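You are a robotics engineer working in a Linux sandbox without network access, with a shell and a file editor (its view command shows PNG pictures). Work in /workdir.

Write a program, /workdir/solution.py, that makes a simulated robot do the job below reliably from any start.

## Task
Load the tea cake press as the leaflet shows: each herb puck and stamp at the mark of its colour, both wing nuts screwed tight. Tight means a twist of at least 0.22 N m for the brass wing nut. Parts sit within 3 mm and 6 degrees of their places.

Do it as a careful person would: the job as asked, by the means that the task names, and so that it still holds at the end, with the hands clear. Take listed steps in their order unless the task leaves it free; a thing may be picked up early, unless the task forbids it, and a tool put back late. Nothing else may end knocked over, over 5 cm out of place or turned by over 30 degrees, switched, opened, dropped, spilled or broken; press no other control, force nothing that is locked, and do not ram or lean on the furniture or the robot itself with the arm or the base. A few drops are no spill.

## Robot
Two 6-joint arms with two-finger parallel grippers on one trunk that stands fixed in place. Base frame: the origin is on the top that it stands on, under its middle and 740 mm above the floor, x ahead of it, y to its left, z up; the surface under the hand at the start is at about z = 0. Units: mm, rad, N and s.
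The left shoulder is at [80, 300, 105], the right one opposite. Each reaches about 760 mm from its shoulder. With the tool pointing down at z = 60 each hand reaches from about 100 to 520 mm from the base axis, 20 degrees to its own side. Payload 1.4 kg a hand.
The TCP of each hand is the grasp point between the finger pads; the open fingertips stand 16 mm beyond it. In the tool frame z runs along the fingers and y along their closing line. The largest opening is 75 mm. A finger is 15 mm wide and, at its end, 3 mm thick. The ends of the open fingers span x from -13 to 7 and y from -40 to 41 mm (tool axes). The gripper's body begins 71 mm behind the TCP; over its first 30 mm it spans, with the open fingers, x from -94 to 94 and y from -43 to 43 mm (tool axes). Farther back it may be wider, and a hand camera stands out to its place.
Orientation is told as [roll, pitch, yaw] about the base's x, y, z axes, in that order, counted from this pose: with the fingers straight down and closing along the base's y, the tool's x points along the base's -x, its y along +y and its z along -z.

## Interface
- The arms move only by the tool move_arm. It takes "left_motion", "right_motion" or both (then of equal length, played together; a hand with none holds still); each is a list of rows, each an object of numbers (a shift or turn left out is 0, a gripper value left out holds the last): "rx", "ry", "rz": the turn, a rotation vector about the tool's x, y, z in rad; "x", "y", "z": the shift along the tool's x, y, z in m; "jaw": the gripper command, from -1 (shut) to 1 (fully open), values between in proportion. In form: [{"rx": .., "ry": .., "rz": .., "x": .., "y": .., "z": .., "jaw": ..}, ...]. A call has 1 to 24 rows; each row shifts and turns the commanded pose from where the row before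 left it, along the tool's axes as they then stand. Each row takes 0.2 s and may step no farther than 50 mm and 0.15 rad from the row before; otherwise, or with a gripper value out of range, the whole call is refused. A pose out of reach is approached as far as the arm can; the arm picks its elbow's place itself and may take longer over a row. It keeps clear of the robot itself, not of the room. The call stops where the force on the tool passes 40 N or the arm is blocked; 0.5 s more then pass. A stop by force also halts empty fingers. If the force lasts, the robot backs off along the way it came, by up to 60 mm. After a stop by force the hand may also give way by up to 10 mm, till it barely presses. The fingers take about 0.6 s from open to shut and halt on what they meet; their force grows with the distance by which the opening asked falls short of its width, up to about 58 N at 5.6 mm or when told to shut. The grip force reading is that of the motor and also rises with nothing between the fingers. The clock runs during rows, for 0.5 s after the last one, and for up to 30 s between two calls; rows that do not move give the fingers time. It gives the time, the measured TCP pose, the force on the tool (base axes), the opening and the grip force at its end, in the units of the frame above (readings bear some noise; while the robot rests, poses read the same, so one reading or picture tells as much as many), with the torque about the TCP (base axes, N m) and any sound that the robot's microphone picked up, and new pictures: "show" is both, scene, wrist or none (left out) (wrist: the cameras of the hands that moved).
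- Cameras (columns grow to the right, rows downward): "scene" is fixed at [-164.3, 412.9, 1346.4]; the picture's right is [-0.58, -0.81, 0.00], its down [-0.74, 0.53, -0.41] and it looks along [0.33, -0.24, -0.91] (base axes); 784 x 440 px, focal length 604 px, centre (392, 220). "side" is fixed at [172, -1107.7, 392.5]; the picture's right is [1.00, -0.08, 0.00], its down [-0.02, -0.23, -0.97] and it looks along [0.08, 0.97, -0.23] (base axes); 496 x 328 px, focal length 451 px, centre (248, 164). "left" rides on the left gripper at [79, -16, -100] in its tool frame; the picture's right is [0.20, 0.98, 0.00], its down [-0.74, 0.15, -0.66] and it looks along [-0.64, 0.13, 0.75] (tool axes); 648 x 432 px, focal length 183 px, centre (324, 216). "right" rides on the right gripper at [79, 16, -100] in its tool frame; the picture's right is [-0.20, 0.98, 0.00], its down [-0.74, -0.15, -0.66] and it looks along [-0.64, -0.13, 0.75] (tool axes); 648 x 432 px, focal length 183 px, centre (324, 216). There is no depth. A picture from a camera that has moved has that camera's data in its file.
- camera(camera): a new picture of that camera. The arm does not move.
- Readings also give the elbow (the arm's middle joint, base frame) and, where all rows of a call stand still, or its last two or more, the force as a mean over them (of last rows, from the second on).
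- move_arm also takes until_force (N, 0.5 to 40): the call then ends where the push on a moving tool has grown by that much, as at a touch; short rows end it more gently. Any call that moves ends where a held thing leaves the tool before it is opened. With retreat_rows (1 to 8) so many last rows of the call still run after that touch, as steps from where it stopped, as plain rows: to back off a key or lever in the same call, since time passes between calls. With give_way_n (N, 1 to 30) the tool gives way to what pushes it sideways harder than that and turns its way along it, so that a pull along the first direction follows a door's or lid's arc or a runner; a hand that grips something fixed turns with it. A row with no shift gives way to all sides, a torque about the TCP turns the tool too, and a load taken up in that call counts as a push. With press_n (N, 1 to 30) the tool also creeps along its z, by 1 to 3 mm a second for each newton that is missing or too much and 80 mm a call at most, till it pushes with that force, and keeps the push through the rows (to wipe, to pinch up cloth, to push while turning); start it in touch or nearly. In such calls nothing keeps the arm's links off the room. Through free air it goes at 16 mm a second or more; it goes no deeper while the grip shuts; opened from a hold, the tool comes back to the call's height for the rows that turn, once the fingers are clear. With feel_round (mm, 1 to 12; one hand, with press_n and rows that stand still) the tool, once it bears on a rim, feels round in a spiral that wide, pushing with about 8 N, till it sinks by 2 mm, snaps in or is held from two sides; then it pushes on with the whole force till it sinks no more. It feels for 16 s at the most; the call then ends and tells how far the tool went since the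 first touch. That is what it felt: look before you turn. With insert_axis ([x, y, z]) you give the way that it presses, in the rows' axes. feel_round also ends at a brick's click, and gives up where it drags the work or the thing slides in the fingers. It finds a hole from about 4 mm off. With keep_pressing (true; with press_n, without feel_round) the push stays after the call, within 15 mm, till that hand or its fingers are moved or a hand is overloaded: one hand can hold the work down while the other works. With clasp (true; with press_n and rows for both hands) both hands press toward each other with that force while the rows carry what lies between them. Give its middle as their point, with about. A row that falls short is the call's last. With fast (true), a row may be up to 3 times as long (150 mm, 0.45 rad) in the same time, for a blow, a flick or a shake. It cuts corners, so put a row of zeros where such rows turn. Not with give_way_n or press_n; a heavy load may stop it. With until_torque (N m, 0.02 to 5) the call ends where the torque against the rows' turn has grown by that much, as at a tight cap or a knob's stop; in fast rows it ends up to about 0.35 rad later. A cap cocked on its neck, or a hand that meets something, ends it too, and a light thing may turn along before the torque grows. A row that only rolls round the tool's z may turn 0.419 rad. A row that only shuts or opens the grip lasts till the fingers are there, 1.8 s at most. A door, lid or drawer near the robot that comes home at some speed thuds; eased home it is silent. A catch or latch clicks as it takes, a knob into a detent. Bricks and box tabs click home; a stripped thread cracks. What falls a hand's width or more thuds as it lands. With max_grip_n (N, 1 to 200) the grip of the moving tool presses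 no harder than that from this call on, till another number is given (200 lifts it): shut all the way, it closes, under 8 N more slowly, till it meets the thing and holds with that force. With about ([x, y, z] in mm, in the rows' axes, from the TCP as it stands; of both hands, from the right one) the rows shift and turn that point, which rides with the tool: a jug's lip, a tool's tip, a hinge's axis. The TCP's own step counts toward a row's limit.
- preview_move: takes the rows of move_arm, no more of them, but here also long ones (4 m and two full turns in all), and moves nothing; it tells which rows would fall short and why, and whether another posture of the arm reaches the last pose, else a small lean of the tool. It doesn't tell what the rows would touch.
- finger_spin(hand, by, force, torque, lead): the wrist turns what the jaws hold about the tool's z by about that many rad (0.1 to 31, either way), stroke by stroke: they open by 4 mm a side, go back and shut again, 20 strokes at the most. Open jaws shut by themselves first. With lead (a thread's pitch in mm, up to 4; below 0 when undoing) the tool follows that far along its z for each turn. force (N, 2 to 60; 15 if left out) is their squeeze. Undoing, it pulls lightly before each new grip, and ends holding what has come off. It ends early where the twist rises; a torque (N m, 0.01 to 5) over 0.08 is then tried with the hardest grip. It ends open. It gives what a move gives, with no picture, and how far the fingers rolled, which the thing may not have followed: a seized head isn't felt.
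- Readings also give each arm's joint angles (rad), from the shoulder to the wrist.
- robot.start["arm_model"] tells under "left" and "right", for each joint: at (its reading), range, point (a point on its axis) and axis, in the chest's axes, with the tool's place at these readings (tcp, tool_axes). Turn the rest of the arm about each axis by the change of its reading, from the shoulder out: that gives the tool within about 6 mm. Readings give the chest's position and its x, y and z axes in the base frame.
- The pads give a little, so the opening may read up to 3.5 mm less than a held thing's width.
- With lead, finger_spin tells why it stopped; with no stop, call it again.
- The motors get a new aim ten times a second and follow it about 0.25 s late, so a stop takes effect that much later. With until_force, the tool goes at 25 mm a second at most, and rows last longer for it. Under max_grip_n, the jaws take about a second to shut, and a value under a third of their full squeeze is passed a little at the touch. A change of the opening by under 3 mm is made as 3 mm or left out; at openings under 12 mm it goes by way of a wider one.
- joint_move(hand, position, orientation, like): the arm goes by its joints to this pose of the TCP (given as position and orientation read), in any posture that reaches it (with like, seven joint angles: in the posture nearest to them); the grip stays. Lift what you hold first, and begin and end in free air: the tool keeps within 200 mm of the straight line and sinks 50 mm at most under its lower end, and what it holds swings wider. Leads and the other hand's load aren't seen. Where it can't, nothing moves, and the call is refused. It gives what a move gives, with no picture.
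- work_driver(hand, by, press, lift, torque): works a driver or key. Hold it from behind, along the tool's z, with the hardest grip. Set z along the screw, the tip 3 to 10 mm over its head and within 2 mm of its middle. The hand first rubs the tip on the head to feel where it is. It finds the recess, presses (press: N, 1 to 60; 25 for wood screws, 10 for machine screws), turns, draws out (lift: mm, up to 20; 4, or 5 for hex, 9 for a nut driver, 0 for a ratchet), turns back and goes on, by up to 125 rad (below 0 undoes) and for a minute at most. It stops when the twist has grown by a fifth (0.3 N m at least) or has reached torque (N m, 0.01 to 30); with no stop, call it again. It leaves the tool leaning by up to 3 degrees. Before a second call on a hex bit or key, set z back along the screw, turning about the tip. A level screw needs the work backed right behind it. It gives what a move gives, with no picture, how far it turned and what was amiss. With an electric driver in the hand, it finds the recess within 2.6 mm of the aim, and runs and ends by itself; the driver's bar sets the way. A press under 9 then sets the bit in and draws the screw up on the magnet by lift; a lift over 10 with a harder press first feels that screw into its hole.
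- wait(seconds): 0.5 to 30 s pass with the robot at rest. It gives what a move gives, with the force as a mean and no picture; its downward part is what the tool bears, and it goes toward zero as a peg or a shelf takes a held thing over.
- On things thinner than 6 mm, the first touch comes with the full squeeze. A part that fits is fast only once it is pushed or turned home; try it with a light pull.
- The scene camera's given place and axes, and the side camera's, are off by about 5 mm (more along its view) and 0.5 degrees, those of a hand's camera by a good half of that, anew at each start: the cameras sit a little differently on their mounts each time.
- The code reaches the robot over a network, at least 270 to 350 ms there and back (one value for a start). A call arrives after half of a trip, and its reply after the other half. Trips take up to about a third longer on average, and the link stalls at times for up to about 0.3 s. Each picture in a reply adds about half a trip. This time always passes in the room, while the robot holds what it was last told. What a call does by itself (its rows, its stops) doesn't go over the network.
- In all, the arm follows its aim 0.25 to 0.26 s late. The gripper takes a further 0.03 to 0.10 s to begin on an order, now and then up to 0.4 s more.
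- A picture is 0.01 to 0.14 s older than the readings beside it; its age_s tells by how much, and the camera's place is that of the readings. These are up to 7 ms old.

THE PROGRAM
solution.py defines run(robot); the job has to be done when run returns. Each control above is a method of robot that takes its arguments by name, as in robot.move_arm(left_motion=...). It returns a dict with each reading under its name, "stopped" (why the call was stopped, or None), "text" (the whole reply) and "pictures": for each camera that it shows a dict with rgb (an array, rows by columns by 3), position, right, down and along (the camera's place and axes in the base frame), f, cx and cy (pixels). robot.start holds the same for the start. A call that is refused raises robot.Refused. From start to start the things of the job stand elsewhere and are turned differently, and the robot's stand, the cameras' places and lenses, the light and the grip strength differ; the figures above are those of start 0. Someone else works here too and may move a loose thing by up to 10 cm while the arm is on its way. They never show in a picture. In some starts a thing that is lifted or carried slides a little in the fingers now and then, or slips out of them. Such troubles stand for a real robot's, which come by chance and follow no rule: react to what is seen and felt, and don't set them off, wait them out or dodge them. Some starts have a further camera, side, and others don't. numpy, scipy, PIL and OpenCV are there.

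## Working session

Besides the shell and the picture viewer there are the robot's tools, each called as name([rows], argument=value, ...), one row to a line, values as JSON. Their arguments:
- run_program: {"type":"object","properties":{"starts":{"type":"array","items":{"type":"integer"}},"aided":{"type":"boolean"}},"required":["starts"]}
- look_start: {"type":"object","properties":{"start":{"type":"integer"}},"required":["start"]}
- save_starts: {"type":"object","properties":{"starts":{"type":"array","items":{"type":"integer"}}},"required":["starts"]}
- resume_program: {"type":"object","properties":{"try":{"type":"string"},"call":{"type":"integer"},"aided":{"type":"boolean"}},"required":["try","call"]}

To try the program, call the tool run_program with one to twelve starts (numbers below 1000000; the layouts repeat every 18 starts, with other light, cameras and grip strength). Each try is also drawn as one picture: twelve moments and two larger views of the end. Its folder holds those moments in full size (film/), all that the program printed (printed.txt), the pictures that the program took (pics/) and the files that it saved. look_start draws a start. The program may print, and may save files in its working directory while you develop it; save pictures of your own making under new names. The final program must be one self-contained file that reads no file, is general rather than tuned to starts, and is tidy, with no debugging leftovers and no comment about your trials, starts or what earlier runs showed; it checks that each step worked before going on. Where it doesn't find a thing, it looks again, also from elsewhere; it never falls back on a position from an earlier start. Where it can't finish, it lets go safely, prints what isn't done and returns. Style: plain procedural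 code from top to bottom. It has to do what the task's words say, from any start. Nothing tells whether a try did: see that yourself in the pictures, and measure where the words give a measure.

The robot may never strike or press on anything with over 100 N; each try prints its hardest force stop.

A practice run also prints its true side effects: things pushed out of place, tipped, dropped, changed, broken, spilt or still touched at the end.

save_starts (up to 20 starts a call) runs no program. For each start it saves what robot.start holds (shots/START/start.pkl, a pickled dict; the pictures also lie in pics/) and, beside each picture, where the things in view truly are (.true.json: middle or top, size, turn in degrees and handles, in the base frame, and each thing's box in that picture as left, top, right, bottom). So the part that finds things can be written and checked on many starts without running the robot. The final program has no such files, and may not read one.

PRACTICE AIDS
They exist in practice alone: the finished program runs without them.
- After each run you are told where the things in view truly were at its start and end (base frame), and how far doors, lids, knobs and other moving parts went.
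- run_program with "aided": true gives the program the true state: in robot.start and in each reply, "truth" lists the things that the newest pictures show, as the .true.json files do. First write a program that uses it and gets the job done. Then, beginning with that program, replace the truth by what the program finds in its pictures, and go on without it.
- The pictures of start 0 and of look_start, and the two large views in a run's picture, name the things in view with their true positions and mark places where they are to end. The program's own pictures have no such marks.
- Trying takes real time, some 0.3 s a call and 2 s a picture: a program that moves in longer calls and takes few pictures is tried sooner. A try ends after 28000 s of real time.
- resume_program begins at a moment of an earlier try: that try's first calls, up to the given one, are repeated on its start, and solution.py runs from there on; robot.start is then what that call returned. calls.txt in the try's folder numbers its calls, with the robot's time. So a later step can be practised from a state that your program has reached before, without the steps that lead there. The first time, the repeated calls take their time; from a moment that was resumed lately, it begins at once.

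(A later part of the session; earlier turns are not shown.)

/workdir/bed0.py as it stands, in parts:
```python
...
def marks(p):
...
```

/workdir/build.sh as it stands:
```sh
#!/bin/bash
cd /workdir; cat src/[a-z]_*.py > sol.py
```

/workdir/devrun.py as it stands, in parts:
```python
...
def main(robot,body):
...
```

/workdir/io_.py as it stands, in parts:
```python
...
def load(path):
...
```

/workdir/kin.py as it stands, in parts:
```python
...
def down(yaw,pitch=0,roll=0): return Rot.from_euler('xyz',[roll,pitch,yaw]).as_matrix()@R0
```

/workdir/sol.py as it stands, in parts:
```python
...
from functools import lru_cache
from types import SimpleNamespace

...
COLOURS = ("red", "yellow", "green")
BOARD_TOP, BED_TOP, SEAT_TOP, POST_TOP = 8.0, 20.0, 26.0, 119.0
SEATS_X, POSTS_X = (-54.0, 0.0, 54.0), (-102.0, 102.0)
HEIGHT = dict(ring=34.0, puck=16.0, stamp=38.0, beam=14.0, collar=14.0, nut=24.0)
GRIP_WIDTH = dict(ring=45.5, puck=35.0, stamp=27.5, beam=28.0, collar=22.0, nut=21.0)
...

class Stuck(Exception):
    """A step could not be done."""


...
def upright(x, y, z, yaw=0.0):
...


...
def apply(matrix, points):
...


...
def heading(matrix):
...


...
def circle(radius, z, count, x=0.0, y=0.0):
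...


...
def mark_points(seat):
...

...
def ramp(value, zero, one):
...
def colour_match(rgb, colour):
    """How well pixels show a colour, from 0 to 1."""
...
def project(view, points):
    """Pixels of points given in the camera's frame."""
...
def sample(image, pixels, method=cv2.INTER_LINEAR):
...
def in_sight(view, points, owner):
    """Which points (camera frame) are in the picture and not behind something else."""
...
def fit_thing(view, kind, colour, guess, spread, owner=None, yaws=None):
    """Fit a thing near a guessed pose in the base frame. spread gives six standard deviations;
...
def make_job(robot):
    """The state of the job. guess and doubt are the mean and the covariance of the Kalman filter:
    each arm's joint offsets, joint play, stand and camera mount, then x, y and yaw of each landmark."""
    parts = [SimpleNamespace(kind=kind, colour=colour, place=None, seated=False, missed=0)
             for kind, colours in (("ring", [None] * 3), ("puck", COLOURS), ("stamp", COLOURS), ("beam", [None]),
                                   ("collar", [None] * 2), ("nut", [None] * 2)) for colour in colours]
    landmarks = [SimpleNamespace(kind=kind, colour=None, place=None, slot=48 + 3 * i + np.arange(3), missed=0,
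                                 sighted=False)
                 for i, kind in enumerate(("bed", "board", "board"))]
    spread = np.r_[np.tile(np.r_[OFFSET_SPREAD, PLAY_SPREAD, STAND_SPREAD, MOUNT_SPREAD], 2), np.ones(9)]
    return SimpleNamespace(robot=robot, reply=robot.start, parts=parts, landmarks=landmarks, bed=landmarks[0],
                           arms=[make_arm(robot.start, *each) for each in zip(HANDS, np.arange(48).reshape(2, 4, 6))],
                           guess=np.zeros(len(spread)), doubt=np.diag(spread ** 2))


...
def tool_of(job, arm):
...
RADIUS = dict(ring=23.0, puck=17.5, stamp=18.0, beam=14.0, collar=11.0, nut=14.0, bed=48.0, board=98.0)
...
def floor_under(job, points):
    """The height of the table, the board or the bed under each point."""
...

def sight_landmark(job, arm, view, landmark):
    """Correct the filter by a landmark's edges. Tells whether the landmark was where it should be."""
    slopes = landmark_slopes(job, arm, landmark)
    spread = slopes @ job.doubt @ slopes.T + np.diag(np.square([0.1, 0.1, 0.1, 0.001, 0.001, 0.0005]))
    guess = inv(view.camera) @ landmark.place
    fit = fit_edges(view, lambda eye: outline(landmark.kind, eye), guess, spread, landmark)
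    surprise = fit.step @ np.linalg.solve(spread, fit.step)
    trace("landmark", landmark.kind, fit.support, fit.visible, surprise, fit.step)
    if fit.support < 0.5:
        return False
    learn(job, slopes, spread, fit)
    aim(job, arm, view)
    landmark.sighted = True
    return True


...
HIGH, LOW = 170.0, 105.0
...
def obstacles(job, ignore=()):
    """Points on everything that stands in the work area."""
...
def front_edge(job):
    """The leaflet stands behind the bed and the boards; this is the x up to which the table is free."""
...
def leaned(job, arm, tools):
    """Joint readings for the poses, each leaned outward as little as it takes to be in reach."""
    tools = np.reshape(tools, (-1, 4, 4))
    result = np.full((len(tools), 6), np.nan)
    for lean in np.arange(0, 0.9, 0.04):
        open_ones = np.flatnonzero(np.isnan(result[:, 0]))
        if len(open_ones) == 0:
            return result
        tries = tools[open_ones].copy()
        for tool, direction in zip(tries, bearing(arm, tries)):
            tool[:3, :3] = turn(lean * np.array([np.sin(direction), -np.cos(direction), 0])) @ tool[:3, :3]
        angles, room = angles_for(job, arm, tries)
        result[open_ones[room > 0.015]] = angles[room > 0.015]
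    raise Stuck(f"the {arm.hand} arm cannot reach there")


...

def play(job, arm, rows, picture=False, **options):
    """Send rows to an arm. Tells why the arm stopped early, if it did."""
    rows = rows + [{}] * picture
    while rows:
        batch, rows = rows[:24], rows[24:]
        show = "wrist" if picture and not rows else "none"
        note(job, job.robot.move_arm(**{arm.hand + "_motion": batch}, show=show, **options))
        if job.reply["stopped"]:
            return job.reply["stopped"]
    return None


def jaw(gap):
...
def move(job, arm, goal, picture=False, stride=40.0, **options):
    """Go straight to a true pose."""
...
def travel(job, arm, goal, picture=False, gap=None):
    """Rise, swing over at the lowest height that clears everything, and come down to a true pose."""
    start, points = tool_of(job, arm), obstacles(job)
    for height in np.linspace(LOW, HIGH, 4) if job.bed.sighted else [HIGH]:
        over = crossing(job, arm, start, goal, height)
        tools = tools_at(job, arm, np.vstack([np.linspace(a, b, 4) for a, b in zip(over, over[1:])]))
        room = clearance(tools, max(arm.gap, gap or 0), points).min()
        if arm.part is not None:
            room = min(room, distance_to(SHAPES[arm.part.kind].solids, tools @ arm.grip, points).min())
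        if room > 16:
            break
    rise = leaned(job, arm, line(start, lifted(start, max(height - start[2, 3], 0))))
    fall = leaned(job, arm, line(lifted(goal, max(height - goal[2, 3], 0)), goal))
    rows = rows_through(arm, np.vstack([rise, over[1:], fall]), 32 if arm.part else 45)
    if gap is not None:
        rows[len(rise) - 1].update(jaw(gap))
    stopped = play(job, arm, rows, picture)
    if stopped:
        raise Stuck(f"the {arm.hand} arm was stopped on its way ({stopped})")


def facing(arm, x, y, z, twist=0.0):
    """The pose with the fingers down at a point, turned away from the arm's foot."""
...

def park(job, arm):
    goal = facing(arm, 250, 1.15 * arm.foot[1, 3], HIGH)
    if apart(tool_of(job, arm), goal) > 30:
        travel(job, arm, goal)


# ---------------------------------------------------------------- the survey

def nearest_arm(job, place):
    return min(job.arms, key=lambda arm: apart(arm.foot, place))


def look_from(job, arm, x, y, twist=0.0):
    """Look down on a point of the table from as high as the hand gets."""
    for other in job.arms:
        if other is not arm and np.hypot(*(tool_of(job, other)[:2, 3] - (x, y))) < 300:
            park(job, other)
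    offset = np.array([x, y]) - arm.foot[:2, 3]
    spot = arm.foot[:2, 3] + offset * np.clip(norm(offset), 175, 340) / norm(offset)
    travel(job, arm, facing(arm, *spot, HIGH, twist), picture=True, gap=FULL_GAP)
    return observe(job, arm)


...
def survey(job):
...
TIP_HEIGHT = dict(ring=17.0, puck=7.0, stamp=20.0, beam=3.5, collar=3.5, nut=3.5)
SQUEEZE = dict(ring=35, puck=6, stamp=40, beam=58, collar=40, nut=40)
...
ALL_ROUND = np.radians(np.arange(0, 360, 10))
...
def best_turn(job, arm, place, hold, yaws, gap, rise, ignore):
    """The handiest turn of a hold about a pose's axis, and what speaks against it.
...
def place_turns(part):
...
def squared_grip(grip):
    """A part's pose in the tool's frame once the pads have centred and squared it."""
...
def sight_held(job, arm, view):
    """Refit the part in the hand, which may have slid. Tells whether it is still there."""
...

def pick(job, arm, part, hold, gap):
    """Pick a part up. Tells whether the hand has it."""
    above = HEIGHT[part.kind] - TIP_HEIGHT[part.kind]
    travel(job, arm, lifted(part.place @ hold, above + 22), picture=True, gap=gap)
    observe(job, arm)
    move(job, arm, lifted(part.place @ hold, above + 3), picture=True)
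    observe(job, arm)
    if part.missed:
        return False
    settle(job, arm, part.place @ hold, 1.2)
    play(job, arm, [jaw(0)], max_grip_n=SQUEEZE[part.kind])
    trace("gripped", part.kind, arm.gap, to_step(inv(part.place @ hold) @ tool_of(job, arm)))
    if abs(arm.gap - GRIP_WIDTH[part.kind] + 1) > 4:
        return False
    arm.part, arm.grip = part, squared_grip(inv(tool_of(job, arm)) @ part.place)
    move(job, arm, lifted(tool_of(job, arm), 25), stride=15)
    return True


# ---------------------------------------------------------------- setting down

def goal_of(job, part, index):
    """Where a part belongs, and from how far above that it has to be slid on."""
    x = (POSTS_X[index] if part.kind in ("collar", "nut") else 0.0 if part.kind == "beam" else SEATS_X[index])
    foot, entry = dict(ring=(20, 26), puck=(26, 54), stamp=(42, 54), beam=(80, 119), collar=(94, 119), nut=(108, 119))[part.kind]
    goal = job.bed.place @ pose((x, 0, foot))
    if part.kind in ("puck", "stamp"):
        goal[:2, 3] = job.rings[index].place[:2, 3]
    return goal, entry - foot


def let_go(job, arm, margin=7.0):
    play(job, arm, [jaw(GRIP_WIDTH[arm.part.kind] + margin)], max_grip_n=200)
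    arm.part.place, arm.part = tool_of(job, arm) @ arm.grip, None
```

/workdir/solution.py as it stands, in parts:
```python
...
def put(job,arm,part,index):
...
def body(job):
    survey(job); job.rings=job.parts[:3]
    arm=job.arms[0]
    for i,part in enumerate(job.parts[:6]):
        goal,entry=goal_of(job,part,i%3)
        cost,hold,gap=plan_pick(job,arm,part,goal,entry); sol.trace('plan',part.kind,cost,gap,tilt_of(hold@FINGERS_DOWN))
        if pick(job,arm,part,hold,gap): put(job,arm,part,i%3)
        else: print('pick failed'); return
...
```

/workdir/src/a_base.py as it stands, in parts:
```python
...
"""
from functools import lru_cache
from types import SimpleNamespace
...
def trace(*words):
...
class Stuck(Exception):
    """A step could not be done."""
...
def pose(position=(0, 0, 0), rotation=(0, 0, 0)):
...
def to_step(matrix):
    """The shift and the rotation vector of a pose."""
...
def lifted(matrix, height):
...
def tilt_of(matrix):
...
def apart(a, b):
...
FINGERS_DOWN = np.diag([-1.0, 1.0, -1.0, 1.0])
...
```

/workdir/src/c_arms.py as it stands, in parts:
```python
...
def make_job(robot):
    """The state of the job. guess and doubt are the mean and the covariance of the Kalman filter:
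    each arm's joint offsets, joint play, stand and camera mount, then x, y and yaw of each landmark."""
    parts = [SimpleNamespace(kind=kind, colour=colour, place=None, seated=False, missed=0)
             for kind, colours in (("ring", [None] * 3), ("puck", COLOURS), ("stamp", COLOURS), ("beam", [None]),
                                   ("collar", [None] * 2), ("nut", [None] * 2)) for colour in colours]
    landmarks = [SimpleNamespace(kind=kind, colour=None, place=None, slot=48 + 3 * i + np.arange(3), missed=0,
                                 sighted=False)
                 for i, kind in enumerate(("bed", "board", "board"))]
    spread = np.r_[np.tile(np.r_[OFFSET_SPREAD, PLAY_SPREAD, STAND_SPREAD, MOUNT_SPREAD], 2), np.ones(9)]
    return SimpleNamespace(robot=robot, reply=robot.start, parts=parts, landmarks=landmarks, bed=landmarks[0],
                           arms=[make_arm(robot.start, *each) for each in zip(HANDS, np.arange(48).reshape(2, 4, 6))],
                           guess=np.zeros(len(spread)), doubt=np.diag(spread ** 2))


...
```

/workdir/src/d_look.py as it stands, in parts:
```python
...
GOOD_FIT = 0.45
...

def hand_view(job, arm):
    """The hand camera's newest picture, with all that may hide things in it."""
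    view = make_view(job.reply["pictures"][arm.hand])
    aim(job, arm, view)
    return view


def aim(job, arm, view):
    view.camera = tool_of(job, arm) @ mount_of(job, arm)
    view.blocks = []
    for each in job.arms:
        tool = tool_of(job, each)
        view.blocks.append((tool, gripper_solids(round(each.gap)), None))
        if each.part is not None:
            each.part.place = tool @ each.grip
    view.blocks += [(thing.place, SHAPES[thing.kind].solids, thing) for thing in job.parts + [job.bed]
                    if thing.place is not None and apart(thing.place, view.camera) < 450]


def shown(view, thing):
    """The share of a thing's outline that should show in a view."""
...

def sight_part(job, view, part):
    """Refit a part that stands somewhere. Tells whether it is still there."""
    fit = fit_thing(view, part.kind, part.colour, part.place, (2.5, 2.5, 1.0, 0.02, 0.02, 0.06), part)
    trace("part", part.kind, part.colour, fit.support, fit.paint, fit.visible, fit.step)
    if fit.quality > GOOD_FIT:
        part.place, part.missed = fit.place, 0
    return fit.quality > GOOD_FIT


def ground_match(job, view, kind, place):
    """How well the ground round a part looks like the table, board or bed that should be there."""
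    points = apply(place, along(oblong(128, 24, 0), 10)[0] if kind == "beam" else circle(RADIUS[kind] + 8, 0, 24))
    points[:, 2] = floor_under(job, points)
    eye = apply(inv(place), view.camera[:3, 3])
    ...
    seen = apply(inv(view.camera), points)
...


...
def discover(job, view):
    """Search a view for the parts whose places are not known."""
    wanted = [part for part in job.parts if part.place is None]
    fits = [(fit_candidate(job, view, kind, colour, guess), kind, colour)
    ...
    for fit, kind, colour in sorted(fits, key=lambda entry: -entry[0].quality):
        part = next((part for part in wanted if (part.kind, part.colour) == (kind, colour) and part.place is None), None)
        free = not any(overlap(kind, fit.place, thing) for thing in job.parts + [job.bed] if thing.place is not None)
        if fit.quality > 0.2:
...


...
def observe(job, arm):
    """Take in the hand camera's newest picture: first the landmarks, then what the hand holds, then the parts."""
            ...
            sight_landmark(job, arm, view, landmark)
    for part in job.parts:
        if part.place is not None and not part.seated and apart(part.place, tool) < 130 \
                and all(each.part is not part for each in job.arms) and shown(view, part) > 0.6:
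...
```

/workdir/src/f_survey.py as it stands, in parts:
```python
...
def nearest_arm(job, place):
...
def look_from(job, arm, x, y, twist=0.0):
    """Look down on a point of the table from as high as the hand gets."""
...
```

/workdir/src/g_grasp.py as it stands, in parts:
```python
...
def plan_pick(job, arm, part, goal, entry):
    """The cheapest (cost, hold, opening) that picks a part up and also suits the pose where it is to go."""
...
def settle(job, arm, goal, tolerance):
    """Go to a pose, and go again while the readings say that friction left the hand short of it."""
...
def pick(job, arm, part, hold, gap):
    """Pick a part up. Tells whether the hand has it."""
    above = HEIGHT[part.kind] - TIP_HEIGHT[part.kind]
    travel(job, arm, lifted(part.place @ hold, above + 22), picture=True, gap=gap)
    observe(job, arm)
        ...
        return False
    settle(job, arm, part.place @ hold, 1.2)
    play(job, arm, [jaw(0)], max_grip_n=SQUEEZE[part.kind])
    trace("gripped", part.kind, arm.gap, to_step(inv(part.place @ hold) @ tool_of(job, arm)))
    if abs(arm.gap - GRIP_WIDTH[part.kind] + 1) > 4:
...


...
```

run_program(starts=[1], aided=true)

```text
start 1: the program ran to its end; ended at 25 s after 6 calls; force stops 0; side effects: none; picture: runs/006_start1/film.png
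truly, at the start (base frame, mm): press bed middle [317.0, 130.0, 59.0], turned -160.0 degrees; mould ring middle [298.0, 506.0, 25.0], turned -114.0 degrees; hawthorn puck middle [304.0, 339.0, 16.0], turned 67.0 degrees; red stamp middle [366.0, -141.0, 27.0], turned 35.0 degrees; mould ring middle [265.0, 430.0, 25.0], turned -114.0 degrees; chrysanthemum puck middle [363.0, 477.0, 16.0], turned -114.0 degrees; yellow stamp middle [398.0, -237.0, 27.0], turned -37.0 degrees; mould ring middle [231.0, 354.0, 25.0], turned -114.0 degrees; mint puck middle [330.0, 402.0, 16.0], turned -114.0 degrees; green stamp middle [366.0, -80.0, 27.0], turned -145.0 degrees; press beam middle [386.0, 376.0, 15.0], turned -114.0 degrees; black collar middle [220.0, -98.0, 15.0], turned 153.0 degrees; black collar middle [313.0, -162.0, 15.0], turned 63.0 degrees; brass wing nut middle [276.0, -81.0, 20.0], turned 73.0 degrees; brass wing nut middle [327.0, -228.0, 20.0], turned 169.0 degrees; mould board middle [320.0, 406.0, 6.0], turned -114.0 degrees
truly, at the end (base frame, mm): press bed middle [317.0, 130.0, 59.0], turned -160.0 degrees; mould ring middle [298.0, 506.0, 25.0], turned -114.0 degrees; hawthorn puck middle [304.0, 339.0, 16.0], turned 67.0 degrees; red stamp middle [366.0, -141.0, 27.0], turned 35.0 degrees; mould ring middle [262.0, 400.0, 25.0], turned -114.0 degrees; chrysanthemum puck middle [363.0, 477.0, 16.0], turned -114.0 degrees; yellow stamp middle [398.0, -237.0, 27.0], turned -37.0 degrees; mould ring middle [231.0, 354.0, 25.0], turned -114.0 degrees; mint puck middle [330.0, 402.0, 16.0], turned -114.0 degrees; green stamp middle [366.0, -80.0, 27.0], turned -145.0 degrees; press beam middle [386.0, 376.0, 15.0], turned -114.0 degrees; black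 collar middle [220.0, -98.0, 15.0], turned 153.0 degrees; black collar middle [313.0, -162.0, 15.0], turned 63.0 degrees; brass wing nut middle [276.0, -81.0, 20.0], turned 73.0 degrees; brass wing nut middle [327.0, -228.0, 20.0], turned 169.0 degrees; mould board middle [320.0, 406.0, 6.0], turned -114.0 degrees
pick failed
calls 6 pics 9 real 20 s clock 24.4
```

```bash
cd /workdir; grep -v candidate runs/006_start1/trace.txt | tail -32 | cut -c1-150
```

```text
0 mount left 0.95 [-0.9 1.4 -3.8 | -0.1 -0.1 -0.1]
0 mount right 0.98 [3.8 2.0 0.7 | 0.1 0.1 -0.1]
1 > move_arm left 10  [327.6 417.6 169.5] F [1.8 0.6 1.1] Mz 0.01 gap 75.00 0.00 
1 landmark board 0.95 0.79 2.68 [-9.1 2.1 1.8 | -1.0 -1.3 -1.8]
1 mount left 0.96 [-0.0 -0.0 -0.1 | -0.0 -0.0 -0.0]
2 > move_arm right 10  [325.7 -151.8 169.8] F [1.7 2.2 1.6] Mz -0.02 gap 75.00 0.00 
2 landmark board 0.90 0.70 2.28 [-10.0 15.6 1.2 | 0.8 -1.0 0.7]
2 mount right 0.75 [0.0 0.0 0.0 | 0.1 -0.0 0.0]
3 > move_arm right 10  [244.4 -346.0 169.9] F [1.8 -0.4 1.3] Mz -0.07 gap 75.00 0.00 
4 > move_arm left 13  [323.3 136.5 171.9] F [-2.2 0.3 -1.1] Mz -0.02 gap 75.00 0.10 
4 landmark bed 0.89 0.94 5.92 [11.0 9.0 -2.7 | 0.6 -0.7 -0.5]
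4 mount left 0.87 [-0.0 -0.0 -0.0 | -0.1 -0.0 -0.0]
4 plan ring 0.42 63.50 0.00
5 > move_arm left 15  [262.0 438.3 79.9] F [-0.9 -0.1 0.1] Mz -0.01 gap 64.00 0.10 
5 landmark board 0.95 0.33 2.19 [-2.0 -0.1 -1.3 | 0.5 0.1 -0.0]
5 part ring None 0.03 1.00 1.00 [-1.3 1.6 -0.0 | -0.3 0.1 0.4]
5 part ring None 0.58 1.00 0.82 [0.4 0.7 -0.8 | -1.5 1.2 1.2]
5 part puck red 0.96 0.87 1.00 [1.0 -0.4 -0.7 | 0.5 0.5 1.5]
5 part puck yellow 0.82 0.89 0.72 [0.8 0.2 -0.7 | -0.7 0.8 -0.3]
5 part puck green 0.93 0.81 0.69 [1.4 0.2 -0.8 | -0.1 0.6 0.8]
6 > move_arm left 2  [262.2 434.9 59.8] F [-1.1 -0.5 0.6] Mz 0.01 gap 64.00 0.10 
6 landmark board 0.95 0.30 1.92 [-0.6 -0.5 -0.1 | 0.2 -0.0 -0.0]
6 part ring None 0.02 1.00 1.00 [0.4 0.7 0.3 | -0.8 0.4 0.6]
6 part ring None 0.54 0.99 0.68 [-0.1 -0.3 0.3 | -0.3 -0.1 0.2]
6 part puck red 0.96 0.87 1.00 [0.1 0.1 -0.0 | 0.7 0.8 1.1]
6 part puck yellow 0.89 0.91 0.74 [0.4 0.2 -0.2 | 0.0 0.1 -0.6]
```

```bash
cd /workdir; python - <<'EOF'
s=open('src/c_arms.py').read()
s=s.replace("place=None, seated=False, missed=0)","place=None, lost=True, seated=False)")
open('src/c_arms.py','w').write(s)
s=open('src/d_look.py').read()
s=s.replace('''for thing in job.parts + [job.bed]
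                    if thing.place is not None and apart(thing.place, view.camera) < 450]''','''for thing in known_things(job)
                    if apart(thing.place, view.camera) < 450]''')
s=s.replace('''def hand_view(job, arm):''','''def known_things(job):
    return [part for part in job.parts if not part.lost] + [job.bed] * (job.bed.place is not None)


def in_hand(job, part):
    return any(arm.part is part for arm in job.arms)


def hand_view(job, arm):''')
old=s[s.index("def sight_part"):s.index("def ground_match")]
s=s.replace(old,'''def sight_part(job, view, part):
    """Refit a part that stands somewhere. Tells how good the fit is."""
    fit = fit_thing(view, part.kind, part.colour, part.place, (2.5, 2.5, 1.0, 0.02, 0.02, 0.06), part)
    trace("part", part.kind, part.colour, fit.quality, fit.paint, fit.visible, fit.step)
    if fit.quality > GOOD_FIT:
        part.place = fit.place
    return fit.quality


''')
s=s.replace("wanted = [part for part in job.parts if part.place is None]","wanted = [part for part in job.parts if part.lost]")
s=s.replace("== (kind, colour) and part.place is None), None)","== (kind, colour) and part.lost), None)")
s=s.replace("for thing in job.parts + [job.bed] if thing.place is not None)","for thing in known_things(job))")
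s=s.replace("            part.place, part.missed = fit.place, 0","            part.place, part.lost = fit.place, False")
old=s[s.index("    for part in job.parts:\n        if part.place is not None and not part.seated"):]
s=s.replace(old,'''    gone = []
    for part in job.parts:
        if not (part.lost or part.seated or in_hand(job, part)) and apart(part.place, tool) < 130 \\
                and shown(view, part) > 0.55 and sight_part(job, view, part) < 0.33:
            part.lost = True
            gone.append(part)
    if gone:
        aim(job, arm, view)
        discover(job, view)
    return view
''')
open('src/d_look.py','w').write(s)
s=open('src/f_survey.py').read()
s+='''

def search(job, parts):
    """Look from one place after another till one of these parts is found."""
    spots = [(part.place[0, 3] + dx, part.place[1, 3] + dy) for part in parts if part.place is not None
             for dx, dy in ((-30, 0), (-60, 70), (-60, -70))]
    spots += [(board.place[0, 3] - 50, board.place[1, 3] + dy) for dy in (70, -70)
              for board in job.landmarks[1:] if board.place is not None]
    spots += [(x, y) for x in (170, 320) for y in range(-420, 600, 125)]
    for x, y in spots:
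        if not all(part.lost for part in parts):
            return
        discover(job, look_from(job, nearest_arm(job, pose((x, y, 0))), x, y))
    if all(part.lost for part in parts):
        raise Stuck(f"the {parts[0].kind} was not found")
'''
open('src/f_survey.py','w').write(s)
s=open('src/g_grasp.py').read()
old=s[s.index("    travel(job, arm, lifted(part.place @ hold, above + 22)"):s.index("    settle(job, arm, part.place @ hold")]
s=s.replace(old,'''    planned = part.place
    hold = planned @ hold
    for go, height in ((partial(travel, gap=gap), 24), (move, 4)):
        go(job, arm, lifted(hold, above + height), picture=True)
        observe(job, arm)
        if part.lost or apart(part.place, planned) > 12:
            return False
        hold, planned = part.place @ inv(planned) @ hold, part.place
''').replace("settle(job, arm, part.place @ hold, 1.2)","settle(job, arm, hold, 1.2)").replace("to_step(inv(part.place @ hold) @","to_step(inv(hold) @")
open('src/g_grasp.py','w').write(s)
s=open('src/a_base.py').read()
s=s.replace("import lru_cache","import lru_cache, partial")
open('src/a_base.py','w').write(s)
s=open('solution.py').read()
old=s[s.index("        cost,hold,gap=plan_pick"):s.index("def run")]
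s=s.replace(old,'''        for k in range(3):
            search(job,[part])
            cost,hold,gap=plan_pick(job,arm,part,goal,entry); sol.trace('plan',part.kind,cost,gap,tilt_of(hold@FINGERS_DOWN))
            if pick(job,arm,part,hold,gap): put(job,arm,part,i%3); break
        else: print('pick failed'); return
''')
open('solution.py','w').write(s)
EOF
./build.sh
```

```text
(no output)
```

run_program(starts=[1], aided=true)

```text
start 1: the program ran to its end; ended at 35 s after 11 calls; force stops 0; side effects: none; picture: runs/007_start1/film.png
truly, at the start (base frame, mm): press bed middle [317.0, 130.0, 59.0], turned -160.0 degrees; mould ring middle [298.0, 506.0, 25.0], turned -114.0 degrees; hawthorn puck middle [304.0, 339.0, 16.0], turned 67.0 degrees; red stamp middle [366.0, -141.0, 27.0], turned 35.0 degrees; mould ring middle [265.0, 430.0, 25.0], turned -114.0 degrees; chrysanthemum puck middle [363.0, 477.0, 16.0], turned -114.0 degrees; yellow stamp middle [398.0, -237.0, 27.0], turned -37.0 degrees; mould ring middle [231.0, 354.0, 25.0], turned -114.0 degrees; mint puck middle [330.0, 402.0, 16.0], turned -114.0 degrees; green stamp middle [366.0, -80.0, 27.0], turned -145.0 degrees; press beam middle [386.0, 376.0, 15.0], turned -114.0 degrees; black collar middle [220.0, -98.0, 15.0], turned 153.0 degrees; black collar middle [313.0, -162.0, 15.0], turned 63.0 degrees; brass wing nut middle [276.0, -81.0, 20.0], turned 73.0 degrees; brass wing nut middle [327.0, -228.0, 20.0], turned 169.0 degrees; mould board middle [320.0, 406.0, 6.0], turned -114.0 degrees
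truly, at the end (base frame, mm): press bed middle [317.0, 130.0, 59.0], turned -160.0 degrees; mould ring middle [298.0, 506.0, 25.0], turned -114.0 degrees; hawthorn puck middle [304.0, 339.0, 16.0], turned 67.0 degrees; red stamp middle [366.0, -141.0, 27.0], turned 35.0 degrees; mould ring middle [267.0, 403.0, 25.0], turned -114.0 degrees; chrysanthemum puck middle [363.0, 477.0, 16.0], turned -114.0 degrees; yellow stamp middle [398.0, -237.0, 27.0], turned -37.0 degrees; mould ring middle [259.0, 332.0, 25.0], turned -145.0 degrees; mint puck middle [330.0, 402.0, 16.0], turned -114.0 degrees; green stamp middle [366.0, -80.0, 27.0], turned -145.0 degrees; press beam middle [386.0, 376.0, 15.0], turned -114.0 degrees; black collar middle [220.0, -98.0, 15.0], turned 153.0 degrees; black collar middle [313.0, -162.0, 15.0], turned 63.0 degrees; brass wing nut middle [276.0, -81.0, 20.0], turned 73.0 degrees; brass wing nut middle [327.0, -228.0, 20.0], turned 169.0 degrees; mould board middle [320.0, 406.0, 6.0], turned -114.0 degrees
Traceback (most recent call last):
  File "solution.py", line 37, in body
    if pick(job,arm,part,hold,gap): put(job,arm,part,i%3); break
                                    ~~~^^^^^^^^^^^^^^^^^^
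  File "solution.py", line 20, in put
    travel(job,arm,tool(entry+14),picture=True); look()
    ~~~~~~^^^^^^^^^^^^^^^^^^^^^^^^^^^^^^^^^^^^^
  File "/workdir/sol.py", line 952, in travel
    raise Stuck(f"the {arm.hand} arm was stopped on its way ({stopped})")
sol.Stuck: the left arm was stopped on its way (stopped in row 10 (left hand): the held thing left the tool; the commanded pose is now the measured one)
calls 11 pics 10 real 30 s clock 35.3
```

```bash
cd /workdir; grep -v "candidate\| part \| landmark board" runs/007_start1/trace.txt | sed -n 11,200p | sed 's/move_arm //' | cut -c1-170 | head -130
```

```text
4 plan ring 0.42 63.50 0.00
5 > left 15  [261.3 437.0 81.5] F [2.4 2.7 1.1] Mz -0.03 gap 64.00 0.10 
5 plan ring 0.47 63.50 0.00
6 > left 6  [230.6 357.9 80.8] F [1.0 1.1 0.9] Mz -0.02 gap 64.00 0.10 
7 > left 2  [230.0 357.4 63.0] F [-0.6 0.7 1.1] Mz 0.00 gap 64.00 0.00 
8 > left 2  [229.7 357.9 40.6] F [0.4 -0.7 1.2] Mz 0.00 gap 64.00 0.10 
9 > left 1 {'max_grip_n': 35} [230.1 357.8 40.3] F [0.6 0.0 0.0] Mz -0.02 gap 44.40 35.20 
9 gripped ring 44.40 [-0.1 0.1 0.9 | 0.1 0.1 -0.0]
10 > left 2  [230.2 357.9 63.6] F [1.0 -0.2 -3.8] Mz -0.01 gap 44.40 34.90 
10 put 50.00 0.41
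11 > left 24  [271.1 333.9 149.7] F [-1.7 -0.4 -1.2] Mz -0.01 gap 26.20 0.10 stopped in row 10 (left hand): the held thing left the tool; the commanded pose is now the me
```

```bash
cd /workdir; python - <<'EOF'
from dev import *
L=pickle.load(open('runs/007_start1/log.pkl','rb'))
print(L[11]['text']); print(L[9]['text'][:300])
for r in L[11]['call'][2]['left_motion'][:12]: print({a:round(b,3) for a,b in r.items()})
EOF
cat runs/007_start1/calls.txt | cut -c1-150; ls runs/007_start1 runs/007_start1/film
```

```text
clock: 35.3
left_position: [271.1, 333.9, 149.7]
left_orientation: [0.002, -0.026, -0.084]
left_wrist_force: [-1.7, -0.4, -1.2]
left_moment: [-0.04, -0.02, -0.01]
left_finger_gap: 26.2
left_grasp_force: 0.1
left_joint angles: [-0.12, -0.079, 0.0, 1.799, 1.396, 1.567, -0.202]
left_elbow: [59.1, 300.0, 367.9]
right_position: [242.9, -345.1, 169.3]
right_orientation: [0.007, -0.005, -0.239]
right_wrist_force: [0.5, 0.1, -0.5]
right_moment: [-0.03, -0.01, -0.03]
right_finger_gap: 75.0
right_grasp_force: 0.1
right_joint angles: [-0.246, -0.143, 0.0, 1.78, 1.497, 1.564, -0.007]
right_elbow: [43.0, -296.3, 366.0]
left joints allow a turn about the tool's z of: [1.92, -2.443]
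chest position: [0.0, 0.1, 105.0]
chest axes: [[1.0, 0.0, 0.0], [0.0, 1.0, 0.0], [0.0, 0.0, 1.0]]
stopped in row 10 (left hand): the held thing left the tool; the commanded pose is now the measured one
clock: 31.3
left_position: [230.1, 357.8, 40.3]
left_orientation: [-0.007, -0.026, 0.583]
left_wrist_force: [0.6, 0.0, 0.0]
left_mean force: [-0.28, -0.15, 0.21]
left_moment: [-0.02, -0.02, -0.02]
left_finger_gap: 44.4
left_grasp_force: 35.2
left_joint angles: [-0.379, -0.159, 0.0, 2.309, 0.963, 1.5
{'x': -0.0, 'y': -0.0, 'z': -0.028, 'rx': 0.0, 'ry': 0.0, 'rz': -0.0}
{'x': -0.0, 'y': -0.0, 'z': -0.028, 'rx': 0.0, 'ry': 0.0, 'rz': -0.0}
{'x': -0.0, 'y': -0.0, 'z': -0.028, 'rx': 0.0, 'ry': 0.0, 'rz': -0.0}
{'x': -0.003, 'y': -0.005, 'z': 0.0, 'rx': 0.002, 'ry': 0.001, 'rz': 0.106}
{'x': -0.004, 'y': -0.005, 'z': 0.0, 'rx': 0.002, 'ry': 0.0, 'rz': 0.106}
{'x': -0.005, 'y': -0.005, 'z': 0.0, 'rx': 0.002, 'ry': 0.0, 'rz': 0.106}
{'x': -0.005, 'y': -0.005, 'z': 0.0, 'rx': 0.002, 'ry': 0.0, 'rz': 0.106}
{'x': -0.006, 'y': -0.005, 'z': 0.0, 'rx': 0.002, 'ry': 0.0, 'rz': 0.106}
{'x': -0.007, 'y': -0.005, 'z': 0.0, 'rx': 0.002, 'ry': 0.0, 'rz': 0.106}
{'x': -0.007, 'y': -0.005, 'z': 0.0, 'rx': 0.002, 'ry': 0.0, 'rz': 0.106}
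{'x': -0.008, 'y': -0.004, 'z': 0.0, 'rx': 0.002, 'ry': -0.0, 'rz': 0.106}
{'x': -0.009, 'y': -0.004, 'z': 0.0, 'rx': 0.002, 'ry': -0.0, 'rz': 0.106}
1 5.2 s move_arm
2 10.8 s move_arm
3 15.1 s move_arm
4 18.5 s move_arm
5 23.5 s move_arm
6 26.4 s move_arm
7 27.9 s move_arm
8 29.4 s move_arm
9 31.3 s move_arm
10 32.5 s move_arm
11 35.3 s move_arm
runs/007_start1:
calls.txt
film
film.png
log.pkl
pics
printed.txt
solution.py
trace.txt

runs/007_start1/film:
00_0s.png
01_5s.png
02_5s.png
03_11s.png
04_11s.png
05_19s.png
06_19s.png
07_26s.png
08_26s.png
09_32s.png
10_32s.png
11_35s.png
```

View /workdir/runs/007_start1/film.png

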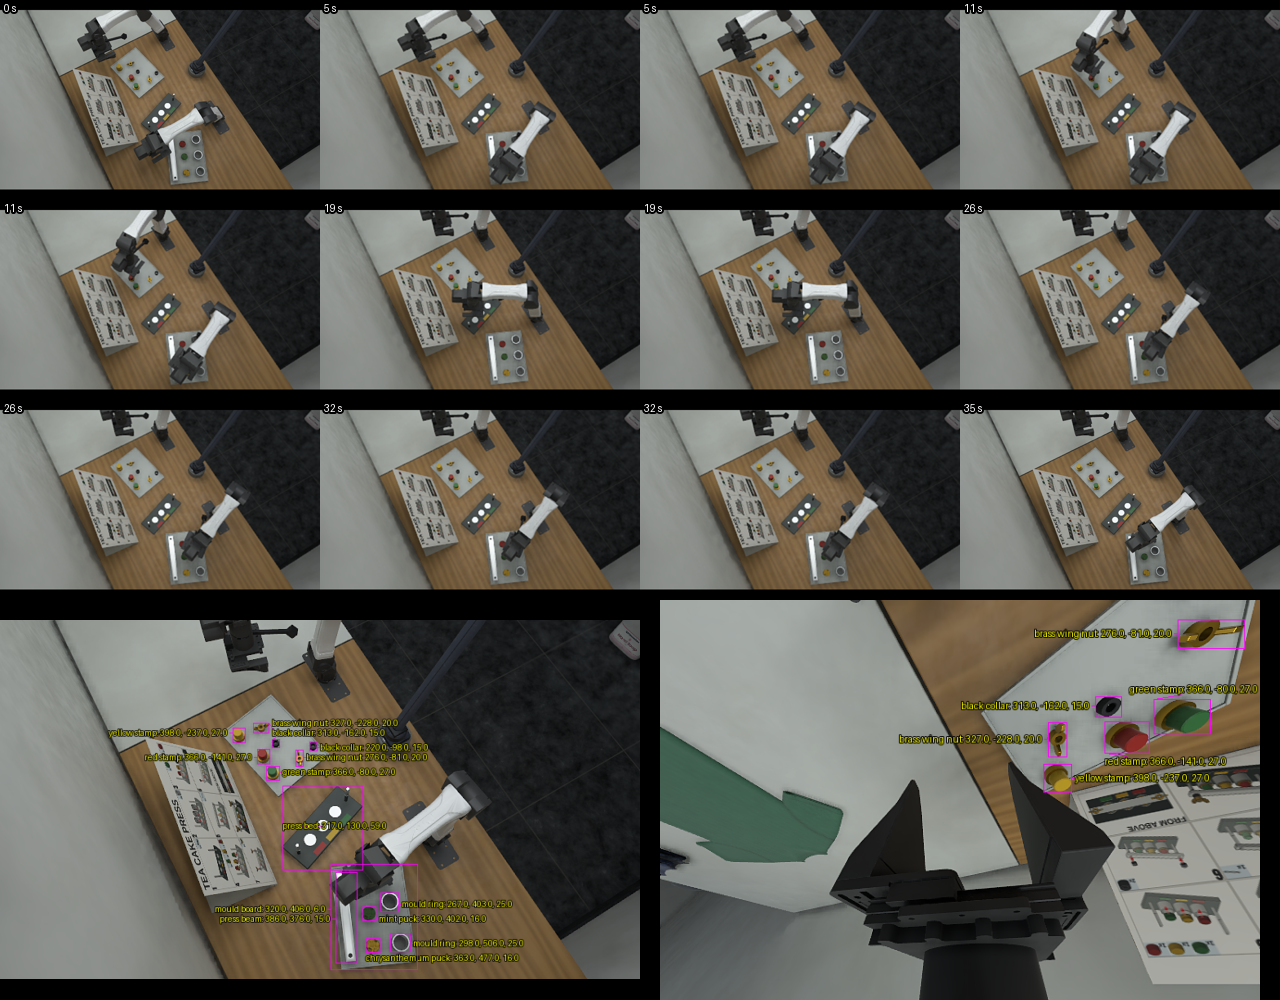

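```bash
cd /workdir; python - <<'EOF'
s=open('src/a_base.py').read()
s=s.replace('''class Stuck(Exception):
    """A step could not be done."""
''','''class Mishap(Exception):
    """A step went otherwise than planned and has to be tried anew."""


class Stuck(Exception):
    """A step cannot be done."""
''')
open('src/a_base.py','w').write(s)
s=open('src/e_move.py').read()
s=s.replace('''        if job.reply["stopped"]:
            return''','''        if arm.part is not None and ("left the tool" in (job.reply["stopped"] or "") or arm.gap < GRIP_WIDTH[arm.part.kind] - 7):
            lose(job, arm)
        if job.reply["stopped"]:
            return''')
s=s.replace('''def play(job''','''def lose(job, arm):
    part, arm.part = arm.part, None
    x, y = (tool_of(job, arm) @ arm.grip)[:2, 3]
    part.place, part.lost = upright(x, y, BOARD_TOP, heading(tool_of(job, arm))), True
    raise Mishap(f"the {part.kind} slipped out of the fingers")


def play(job''')
s=s.replace('raise Stuck(f"the {arm.hand} arm was stopped','raise Mishap(f"the {arm.hand} arm was stopped').replace('raise Stuck(f"the {arm.hand} arm cannot','raise Mishap(f"the {arm.hand} arm cannot')
s=s.replace('''def park(job, arm):
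    goal = facing(arm, 250, 1.15 * arm.foot[1, 3], HIGH)
    if apart(tool_of(job, arm), goal) > 30:
        travel(job, arm, goal)
''','''def park(job, arm):
    goal = facing(arm, 250, 1.15 * arm.foot[1, 3], HIGH)
    if apart(tool_of(job, arm), goal) > 30:
        travel(job, arm, goal)


def make_way(job, arm, goal):
    """Take the other hand aside if this one is going near it."""
    other = job.arms[arm is job.arms[0]]
    if np.sign(arm.foot[1, 3]) * (goal[1, 3] - tool_of(job, other)[1, 3]) < 280:
        park(job, other)
''')
s=s.replace('''    start, points = tool_of(job, arm), obstacles(job)
''','''    make_way(job, arm, goal)
    start, points = tool_of(job, arm), obstacles(job)
''')
open('src/e_move.py','w').write(s)
s=open('src/f_survey.py').read()
old=s[s.index("    for other in job.arms:"):s.index("    offset = np.array")]
s=s.replace(old,'')
open('src/f_survey.py','w').write(s)
s=open('src/g_grasp.py').read()
s=s[:s.index("def pick(job")]+'''def pick(job, arm, part, hold, gap):
    """Pick a part up, looking again on the way down."""
    above, planned = HEIGHT[part.kind] - TIP_HEIGHT[part.kind], part.place
    tool = planned @ hold
    for go, height in ((partial(travel, gap=gap), 24), (move, 4)):
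        go(job, arm, lifted(tool, above + height), picture=True)
        observe(job, arm)
        if part.lost or apart(part.place, planned) > 12:
            raise Mishap(f"the {part.kind} is not where it was")
        tool, planned = part.place @ inv(planned) @ tool, part.place
    settle(job, arm, tool, 1.2)
    play(job, arm, [jaw(0)], max_grip_n=SQUEEZE[part.kind])
    trace("gripped", part.kind, arm.gap, to_step(inv(tool) @ tool_of(job, arm)))
    if abs(arm.gap - GRIP_WIDTH[part.kind] + 1) > 4:
        play(job, arm, [jaw(gap)])
        raise Mishap(f"the fingers missed the {part.kind}")
    arm.part, arm.grip = part, squared_grip(inv(tool_of(job, arm)) @ part.place)
    move(job, arm, lifted(tool_of(job, arm), 20), stride=12)


def let_go(job, arm, margin=7.0):
    part, arm.part = arm.part, None
    part.place = tool_of(job, arm) @ arm.grip
    play(job, arm, [jaw(GRIP_WIDTH[part.kind] + margin)])


def look_at_work(job, arm):
    """Take in the newest picture while a part is in the hand."""
    view = observe(job, arm)
    if not sight_held(job, arm, view):
        trace("held part not seen")
    return view


def free_spots(job, part, arms):
    """Level, open places for a part that these arms all reach, the best first."""
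    grid = np.array([(x, y, 0) for x in range(110, 420, 12) for y in range(-480, 600, 12)], float)
    reach = np.max([norm(grid - arm.foot[:3, 3], axis=1) for arm in arms], axis=0)
    grid, reach = grid[reach < 430], reach[reach < 430]
    floors = np.array([floor_under(job, grid + offset) for offset in circle(RADIUS[part.kind] + 14, 0, 12)])
    points = obstacles(job, [part])
    room = np.array([(norm(points[:, :2] - spot[:2], axis=1) - 50 * ramp(points[:, 2], 50, 110)).min() for spot in grid])
    scores = (np.minimum(room, 60) - 0.3 * np.maximum(reach - 340, 0) - 0.5 * np.maximum(grid[:, 0] + 70 - front_edge(job), 0)
              - 0.03 * norm(grid - part.place[:3, 3], axis=1))
    level = (np.ptp(floors, axis=0) == 0) & (floors[0] < BED_TOP) & (room > RADIUS[part.kind] + 12)
    return [upright(*grid[i, :2], floors[0, i]) for i in np.argsort(-scores) if level[i]]


def set_down(job, arm, spot):
    """Stand the held part on a free spot."""
    part = arm.part
    yaw, _ = best_turn(job, arm, spot, inv(arm.grip), ALL_ROUND, GRIP_WIDTH[part.kind] + 12, 25, [part])
    spot = spot @ upright(0, 0, 0, yaw)
    travel(job, arm, lifted(spot, 12) @ inv(arm.grip), picture=True)
    look_at_work(job, arm)
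    move(job, arm, lifted(spot, -1) @ inv(arm.grip), stride=6)
    let_go(job, arm, 12)
    part.place = upright(*part.place[:2, 3], spot[2, 3], heading(part.place))
    move(job, arm, lifted(tool_of(job, arm), 30), stride=20)


def fetch(job, part, goal, entry):
    """Get a part into a hand that reaches its goal, if need be by way of a spot that both hands reach."""
    worker = nearest_arm(job, goal)
    plans = [(plan_pick(job, arm, part, goal, entry), arm) for arm in job.arms]
    plan, arm = min(plans, key=lambda each: each[0][0] + 2 * (each[1] is not worker))
    trace("plans", [round(each[0][0], 1) for each in plans])
    giver = nearest_arm(job, part.place)
    if plan[0] > 7 and giver is not worker:
        for spot in free_spots(job, part, job.arms)[:12:3]:
            first = plan_pick(job, giver, part, spot, 10)
            second = plan_pick(job, worker, SimpleNamespace(kind=part.kind, place=spot), goal, entry)
            trace("relay", spot[:3, 3], first[0], second[0])
            if max(first[0], second[0]) < plan[0]:
                pick(job, giver, part, *first[1:])
                set_down(job, giver, spot)
                plan, arm = plan_pick(job, worker, part, goal, entry), worker
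                break
    if not np.isfinite(plan[0]):
        raise Stuck(f"the {part.kind} lies where it cannot be gripped")
    pick(job, arm, part, *plan[1:])
    return arm
'''
open('src/g_grasp.py','w').write(s)
open('src/h_insert.py','w').write('''

# ---------------------------------------------------------------- putting a part in its place

def goal_of(job, kind, index):
    """Where a part belongs, and from how far above that it has to be slid on."""
    x = POSTS_X[index] if kind in ("collar", "nut") else 0.0 if kind == "beam" else SEATS_X[index]
    foot, entry = dict(ring=(20, 26), puck=(26, 54), stamp=(42, 54), beam=(80, 119), collar=(94, 119), nut=(108, 119))[kind]
    goal = job.bed.place @ pose((x, 0, foot))
    if kind in ("puck", "stamp"):
        goal[:2, 3] = job.seated["ring", index].place[:2, 3]
    return goal, entry - foot


def choose_part(job, kind, colour):
    """A free part of this kind; it is searched for if none is known."""
    parts = [part for part in job.parts if (part.kind, part.colour) == (kind, colour) and not part.seated]
    search(job, parts)
    return next(part for part in parts if not part.lost)


def read_marks(job, view):
    """Add what this view shows of the colours of the bed's three marks."""
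    for seat in range(3):
        seen = apply(inv(view.camera) @ job.bed.place, mark_points(seat))
        seen = seen[in_sight(view, seen, job.bed)]
        if len(seen):
            job.marks[seat] += [colour_match(sample(view.rgb, project(view, seen)), colour).sum() for colour in COLOURS]


def mark_colour(job, seat):
    return COLOURS[max(permutations(range(3)), key=lambda order: job.marks[range(3), order].sum())[seat]]
''')
s=open('src/a_base.py').read()
s=s.replace("from types import","from itertools import permutations\nfrom types import")
open('src/a_base.py','w').write(s)
s=open('src/c_arms.py').read()
s=s.replace("guess=np.zeros(len(spread)), doubt","seated={}, marks=np.zeros((3, 3)), guess=np.zeros(len(spread)), doubt")
open('src/c_arms.py','w').write(s)
s=open('src/d_look.py').read()
s=s.replace('''            sight_landmark(job, arm, view, landmark)
''','''            if sight_landmark(job, arm, view, landmark) and landmark is job.bed:
                read_marks(job, view)
''')
open('src/d_look.py','w').write(s)
EOF
cat > solution.py <<'EOF'
import sys
sys.path.insert(0,'/workdir')
import devrun,sol,dev
from sol import *
def truth(job,kind,index):
    T=[dev.tt(t)+(t,) for t in job.reply.get('truth',[])]
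    b=[t for t in T if t[0]=='bed']
    if b:
        g=inv(job.bed.place)@goal_of(job,kind,index)[0]
        for t in T:
            if t[0]==kind and apart(t[2],b[0][2]@g)<25: sol.trace('TRUTH',(inv(b[0][2])@t[2])[:3,3],t[3]['tilt'],b[0][3]['centre'][:2],b[0][3]['yaw'])
def put(job,arm,part,index):
    G=lambda: goal_of(job,part.kind,index)[0]
    goal,entry=goal_of(job,part.kind,index)
    yaw,cost=best_turn(job,arm,goal,inv(arm.grip),place_turns(part),GRIP_WIDTH[part.kind]+7,entry+8,[part])
    sol.trace('put',np.degrees(yaw),cost)
    tool=lambda h: lifted(G()@upright(0,0,0,yaw),h)@inv(arm.grip)
    def look():
        v=look_at_work(job,arm)
        if part.kind in('puck','stamp'): sight_part(job,v,job.seated['ring',index])
        e=to_step(inv(G()@upright(0,0,0,yaw))@tool_of(job,arm)@arm.grip); sol.trace('ERR',e); truth(job,part.kind,index); return e
    travel(job,arm,tool(entry+14),picture=True); look()
    for h in (5,3,3,3):
        move(job,arm,tool(entry+h),picture=True)
        if norm(look()[:2])<.6: break
    end=19 if part.kind=='puck' else -1.5
    move(job,arm,tool(end),picture=True,stride=5); e=look()
    if e[2]>end+5: raise Stuck('not in')
    let_go(job,arm); 
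    move(job,arm,lifted(tool_of(job,arm),30),picture=True); part.place=G()
    part.seated=True; job.seated[part.kind,index]=part; sol.trace('SEATED',sight_part(job,observe(job,arm),part)); truth(job,part.kind,index)
def body(job):
    if not job.bed.sighted: survey(job)
    for kind,n in (('ring',3),('puck',3),('stamp',3),('beam',1),('collar',2)):
        for i in range(n):
            for k in range(5):
                if (kind,i) in job.seated: break
                try:
                    sol.trace('STEP',kind,i)
                    part=choose_part(job,kind,mark_colour(job,i) if kind in('puck','stamp') else None)
                    arm=fetch(job,part,*goal_of(job,kind,i)); put(job,arm,part,i)
                except Mishap as m:
                    print(m); sol.trace('MISHAP',m)
                    if any(a.part for a in job.arms): return
def run(robot): devrun.main(robot,body)
EOF
./build.sh
```

```text
(no output)
```

run_program(starts=[1], aided=true)

```text
start 1: the program ran to its end; ended at 360 s after 155 calls; force stops 0; side effects: none; picture: runs/008_start1/film.png
truly, at the start (base frame, mm): press bed middle [317.0, 130.0, 59.0], turned -160.0 degrees; mould ring middle [298.0, 506.0, 25.0], turned -114.0 degrees; hawthorn puck middle [304.0, 339.0, 16.0], turned 67.0 degrees; red stamp middle [366.0, -141.0, 27.0], turned 35.0 degrees; mould ring middle [265.0, 430.0, 25.0], turned -114.0 degrees; chrysanthemum puck middle [363.0, 477.0, 16.0], turned -114.0 degrees; yellow stamp middle [398.0, -237.0, 27.0], turned -37.0 degrees; mould ring middle [231.0, 354.0, 25.0], turned -114.0 degrees; mint puck middle [330.0, 402.0, 16.0], turned -114.0 degrees; green stamp middle [366.0, -80.0, 27.0], turned -145.0 degrees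; press beam middle [386.0, 376.0, 15.0], turned -114.0 degrees; black collar middle [220.0, -98.0, 15.0], turned 153.0 degrees; black collar middle [313.0, -162.0, 15.0], turned 63.0 degrees; brass wing nut middle [276.0, -81.0, 20.0], turned 73.0 degrees; brass wing nut middle [327.0, -228.0, 20.0], turned 169.0 degrees; mould board middle [320.0, 406.0, 6.0], turned -114.0 degrees
truly, at the end (base frame, mm): press bed middle [317.0, 130.0, 59.0], turned -160.0 degrees; mould ring middle [317.0, 131.0, 35.0], turned 82.0 degrees; hawthorn puck middle [369.0, 148.0, 32.0], turned -72.0 degrees; red stamp middle [369.0, 149.0, 59.0], turned 63.0 degrees; mould ring middle [368.0, 149.0, 35.0], turned 100.0 degrees; chrysanthemum puck middle [317.0, 130.0, 32.0], turned -100.0 degrees; yellow stamp middle [317.0, 131.0, 59.0], turned 25.0 degrees; mould ring middle [266.0, 112.0, 35.0], turned -119.0 degrees; mint puck middle [265.0, 111.0, 32.0], turned -117.0 degrees; green stamp middle [265.0, 112.0, 59.0], turned 114.0 degrees; press beam middle [318.0, 130.0, 85.0], turned -160.0 degrees; black collar middle [413.0, 165.0, 99.0], turned 158.0 degrees; black collar middle [221.0, 97.0, 99.0], turned 44.0 degrees; brass wing nut middle [276.0, -81.0, 20.0], turned 73.0 degrees; brass wing nut middle [327.0, -228.0, 20.0], turned 169.0 degrees; stamp board middle [316.0, -165.0, 6.0], turned -78.0 degrees
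calls 155 pics 96 real 345 s clock 359.7
```

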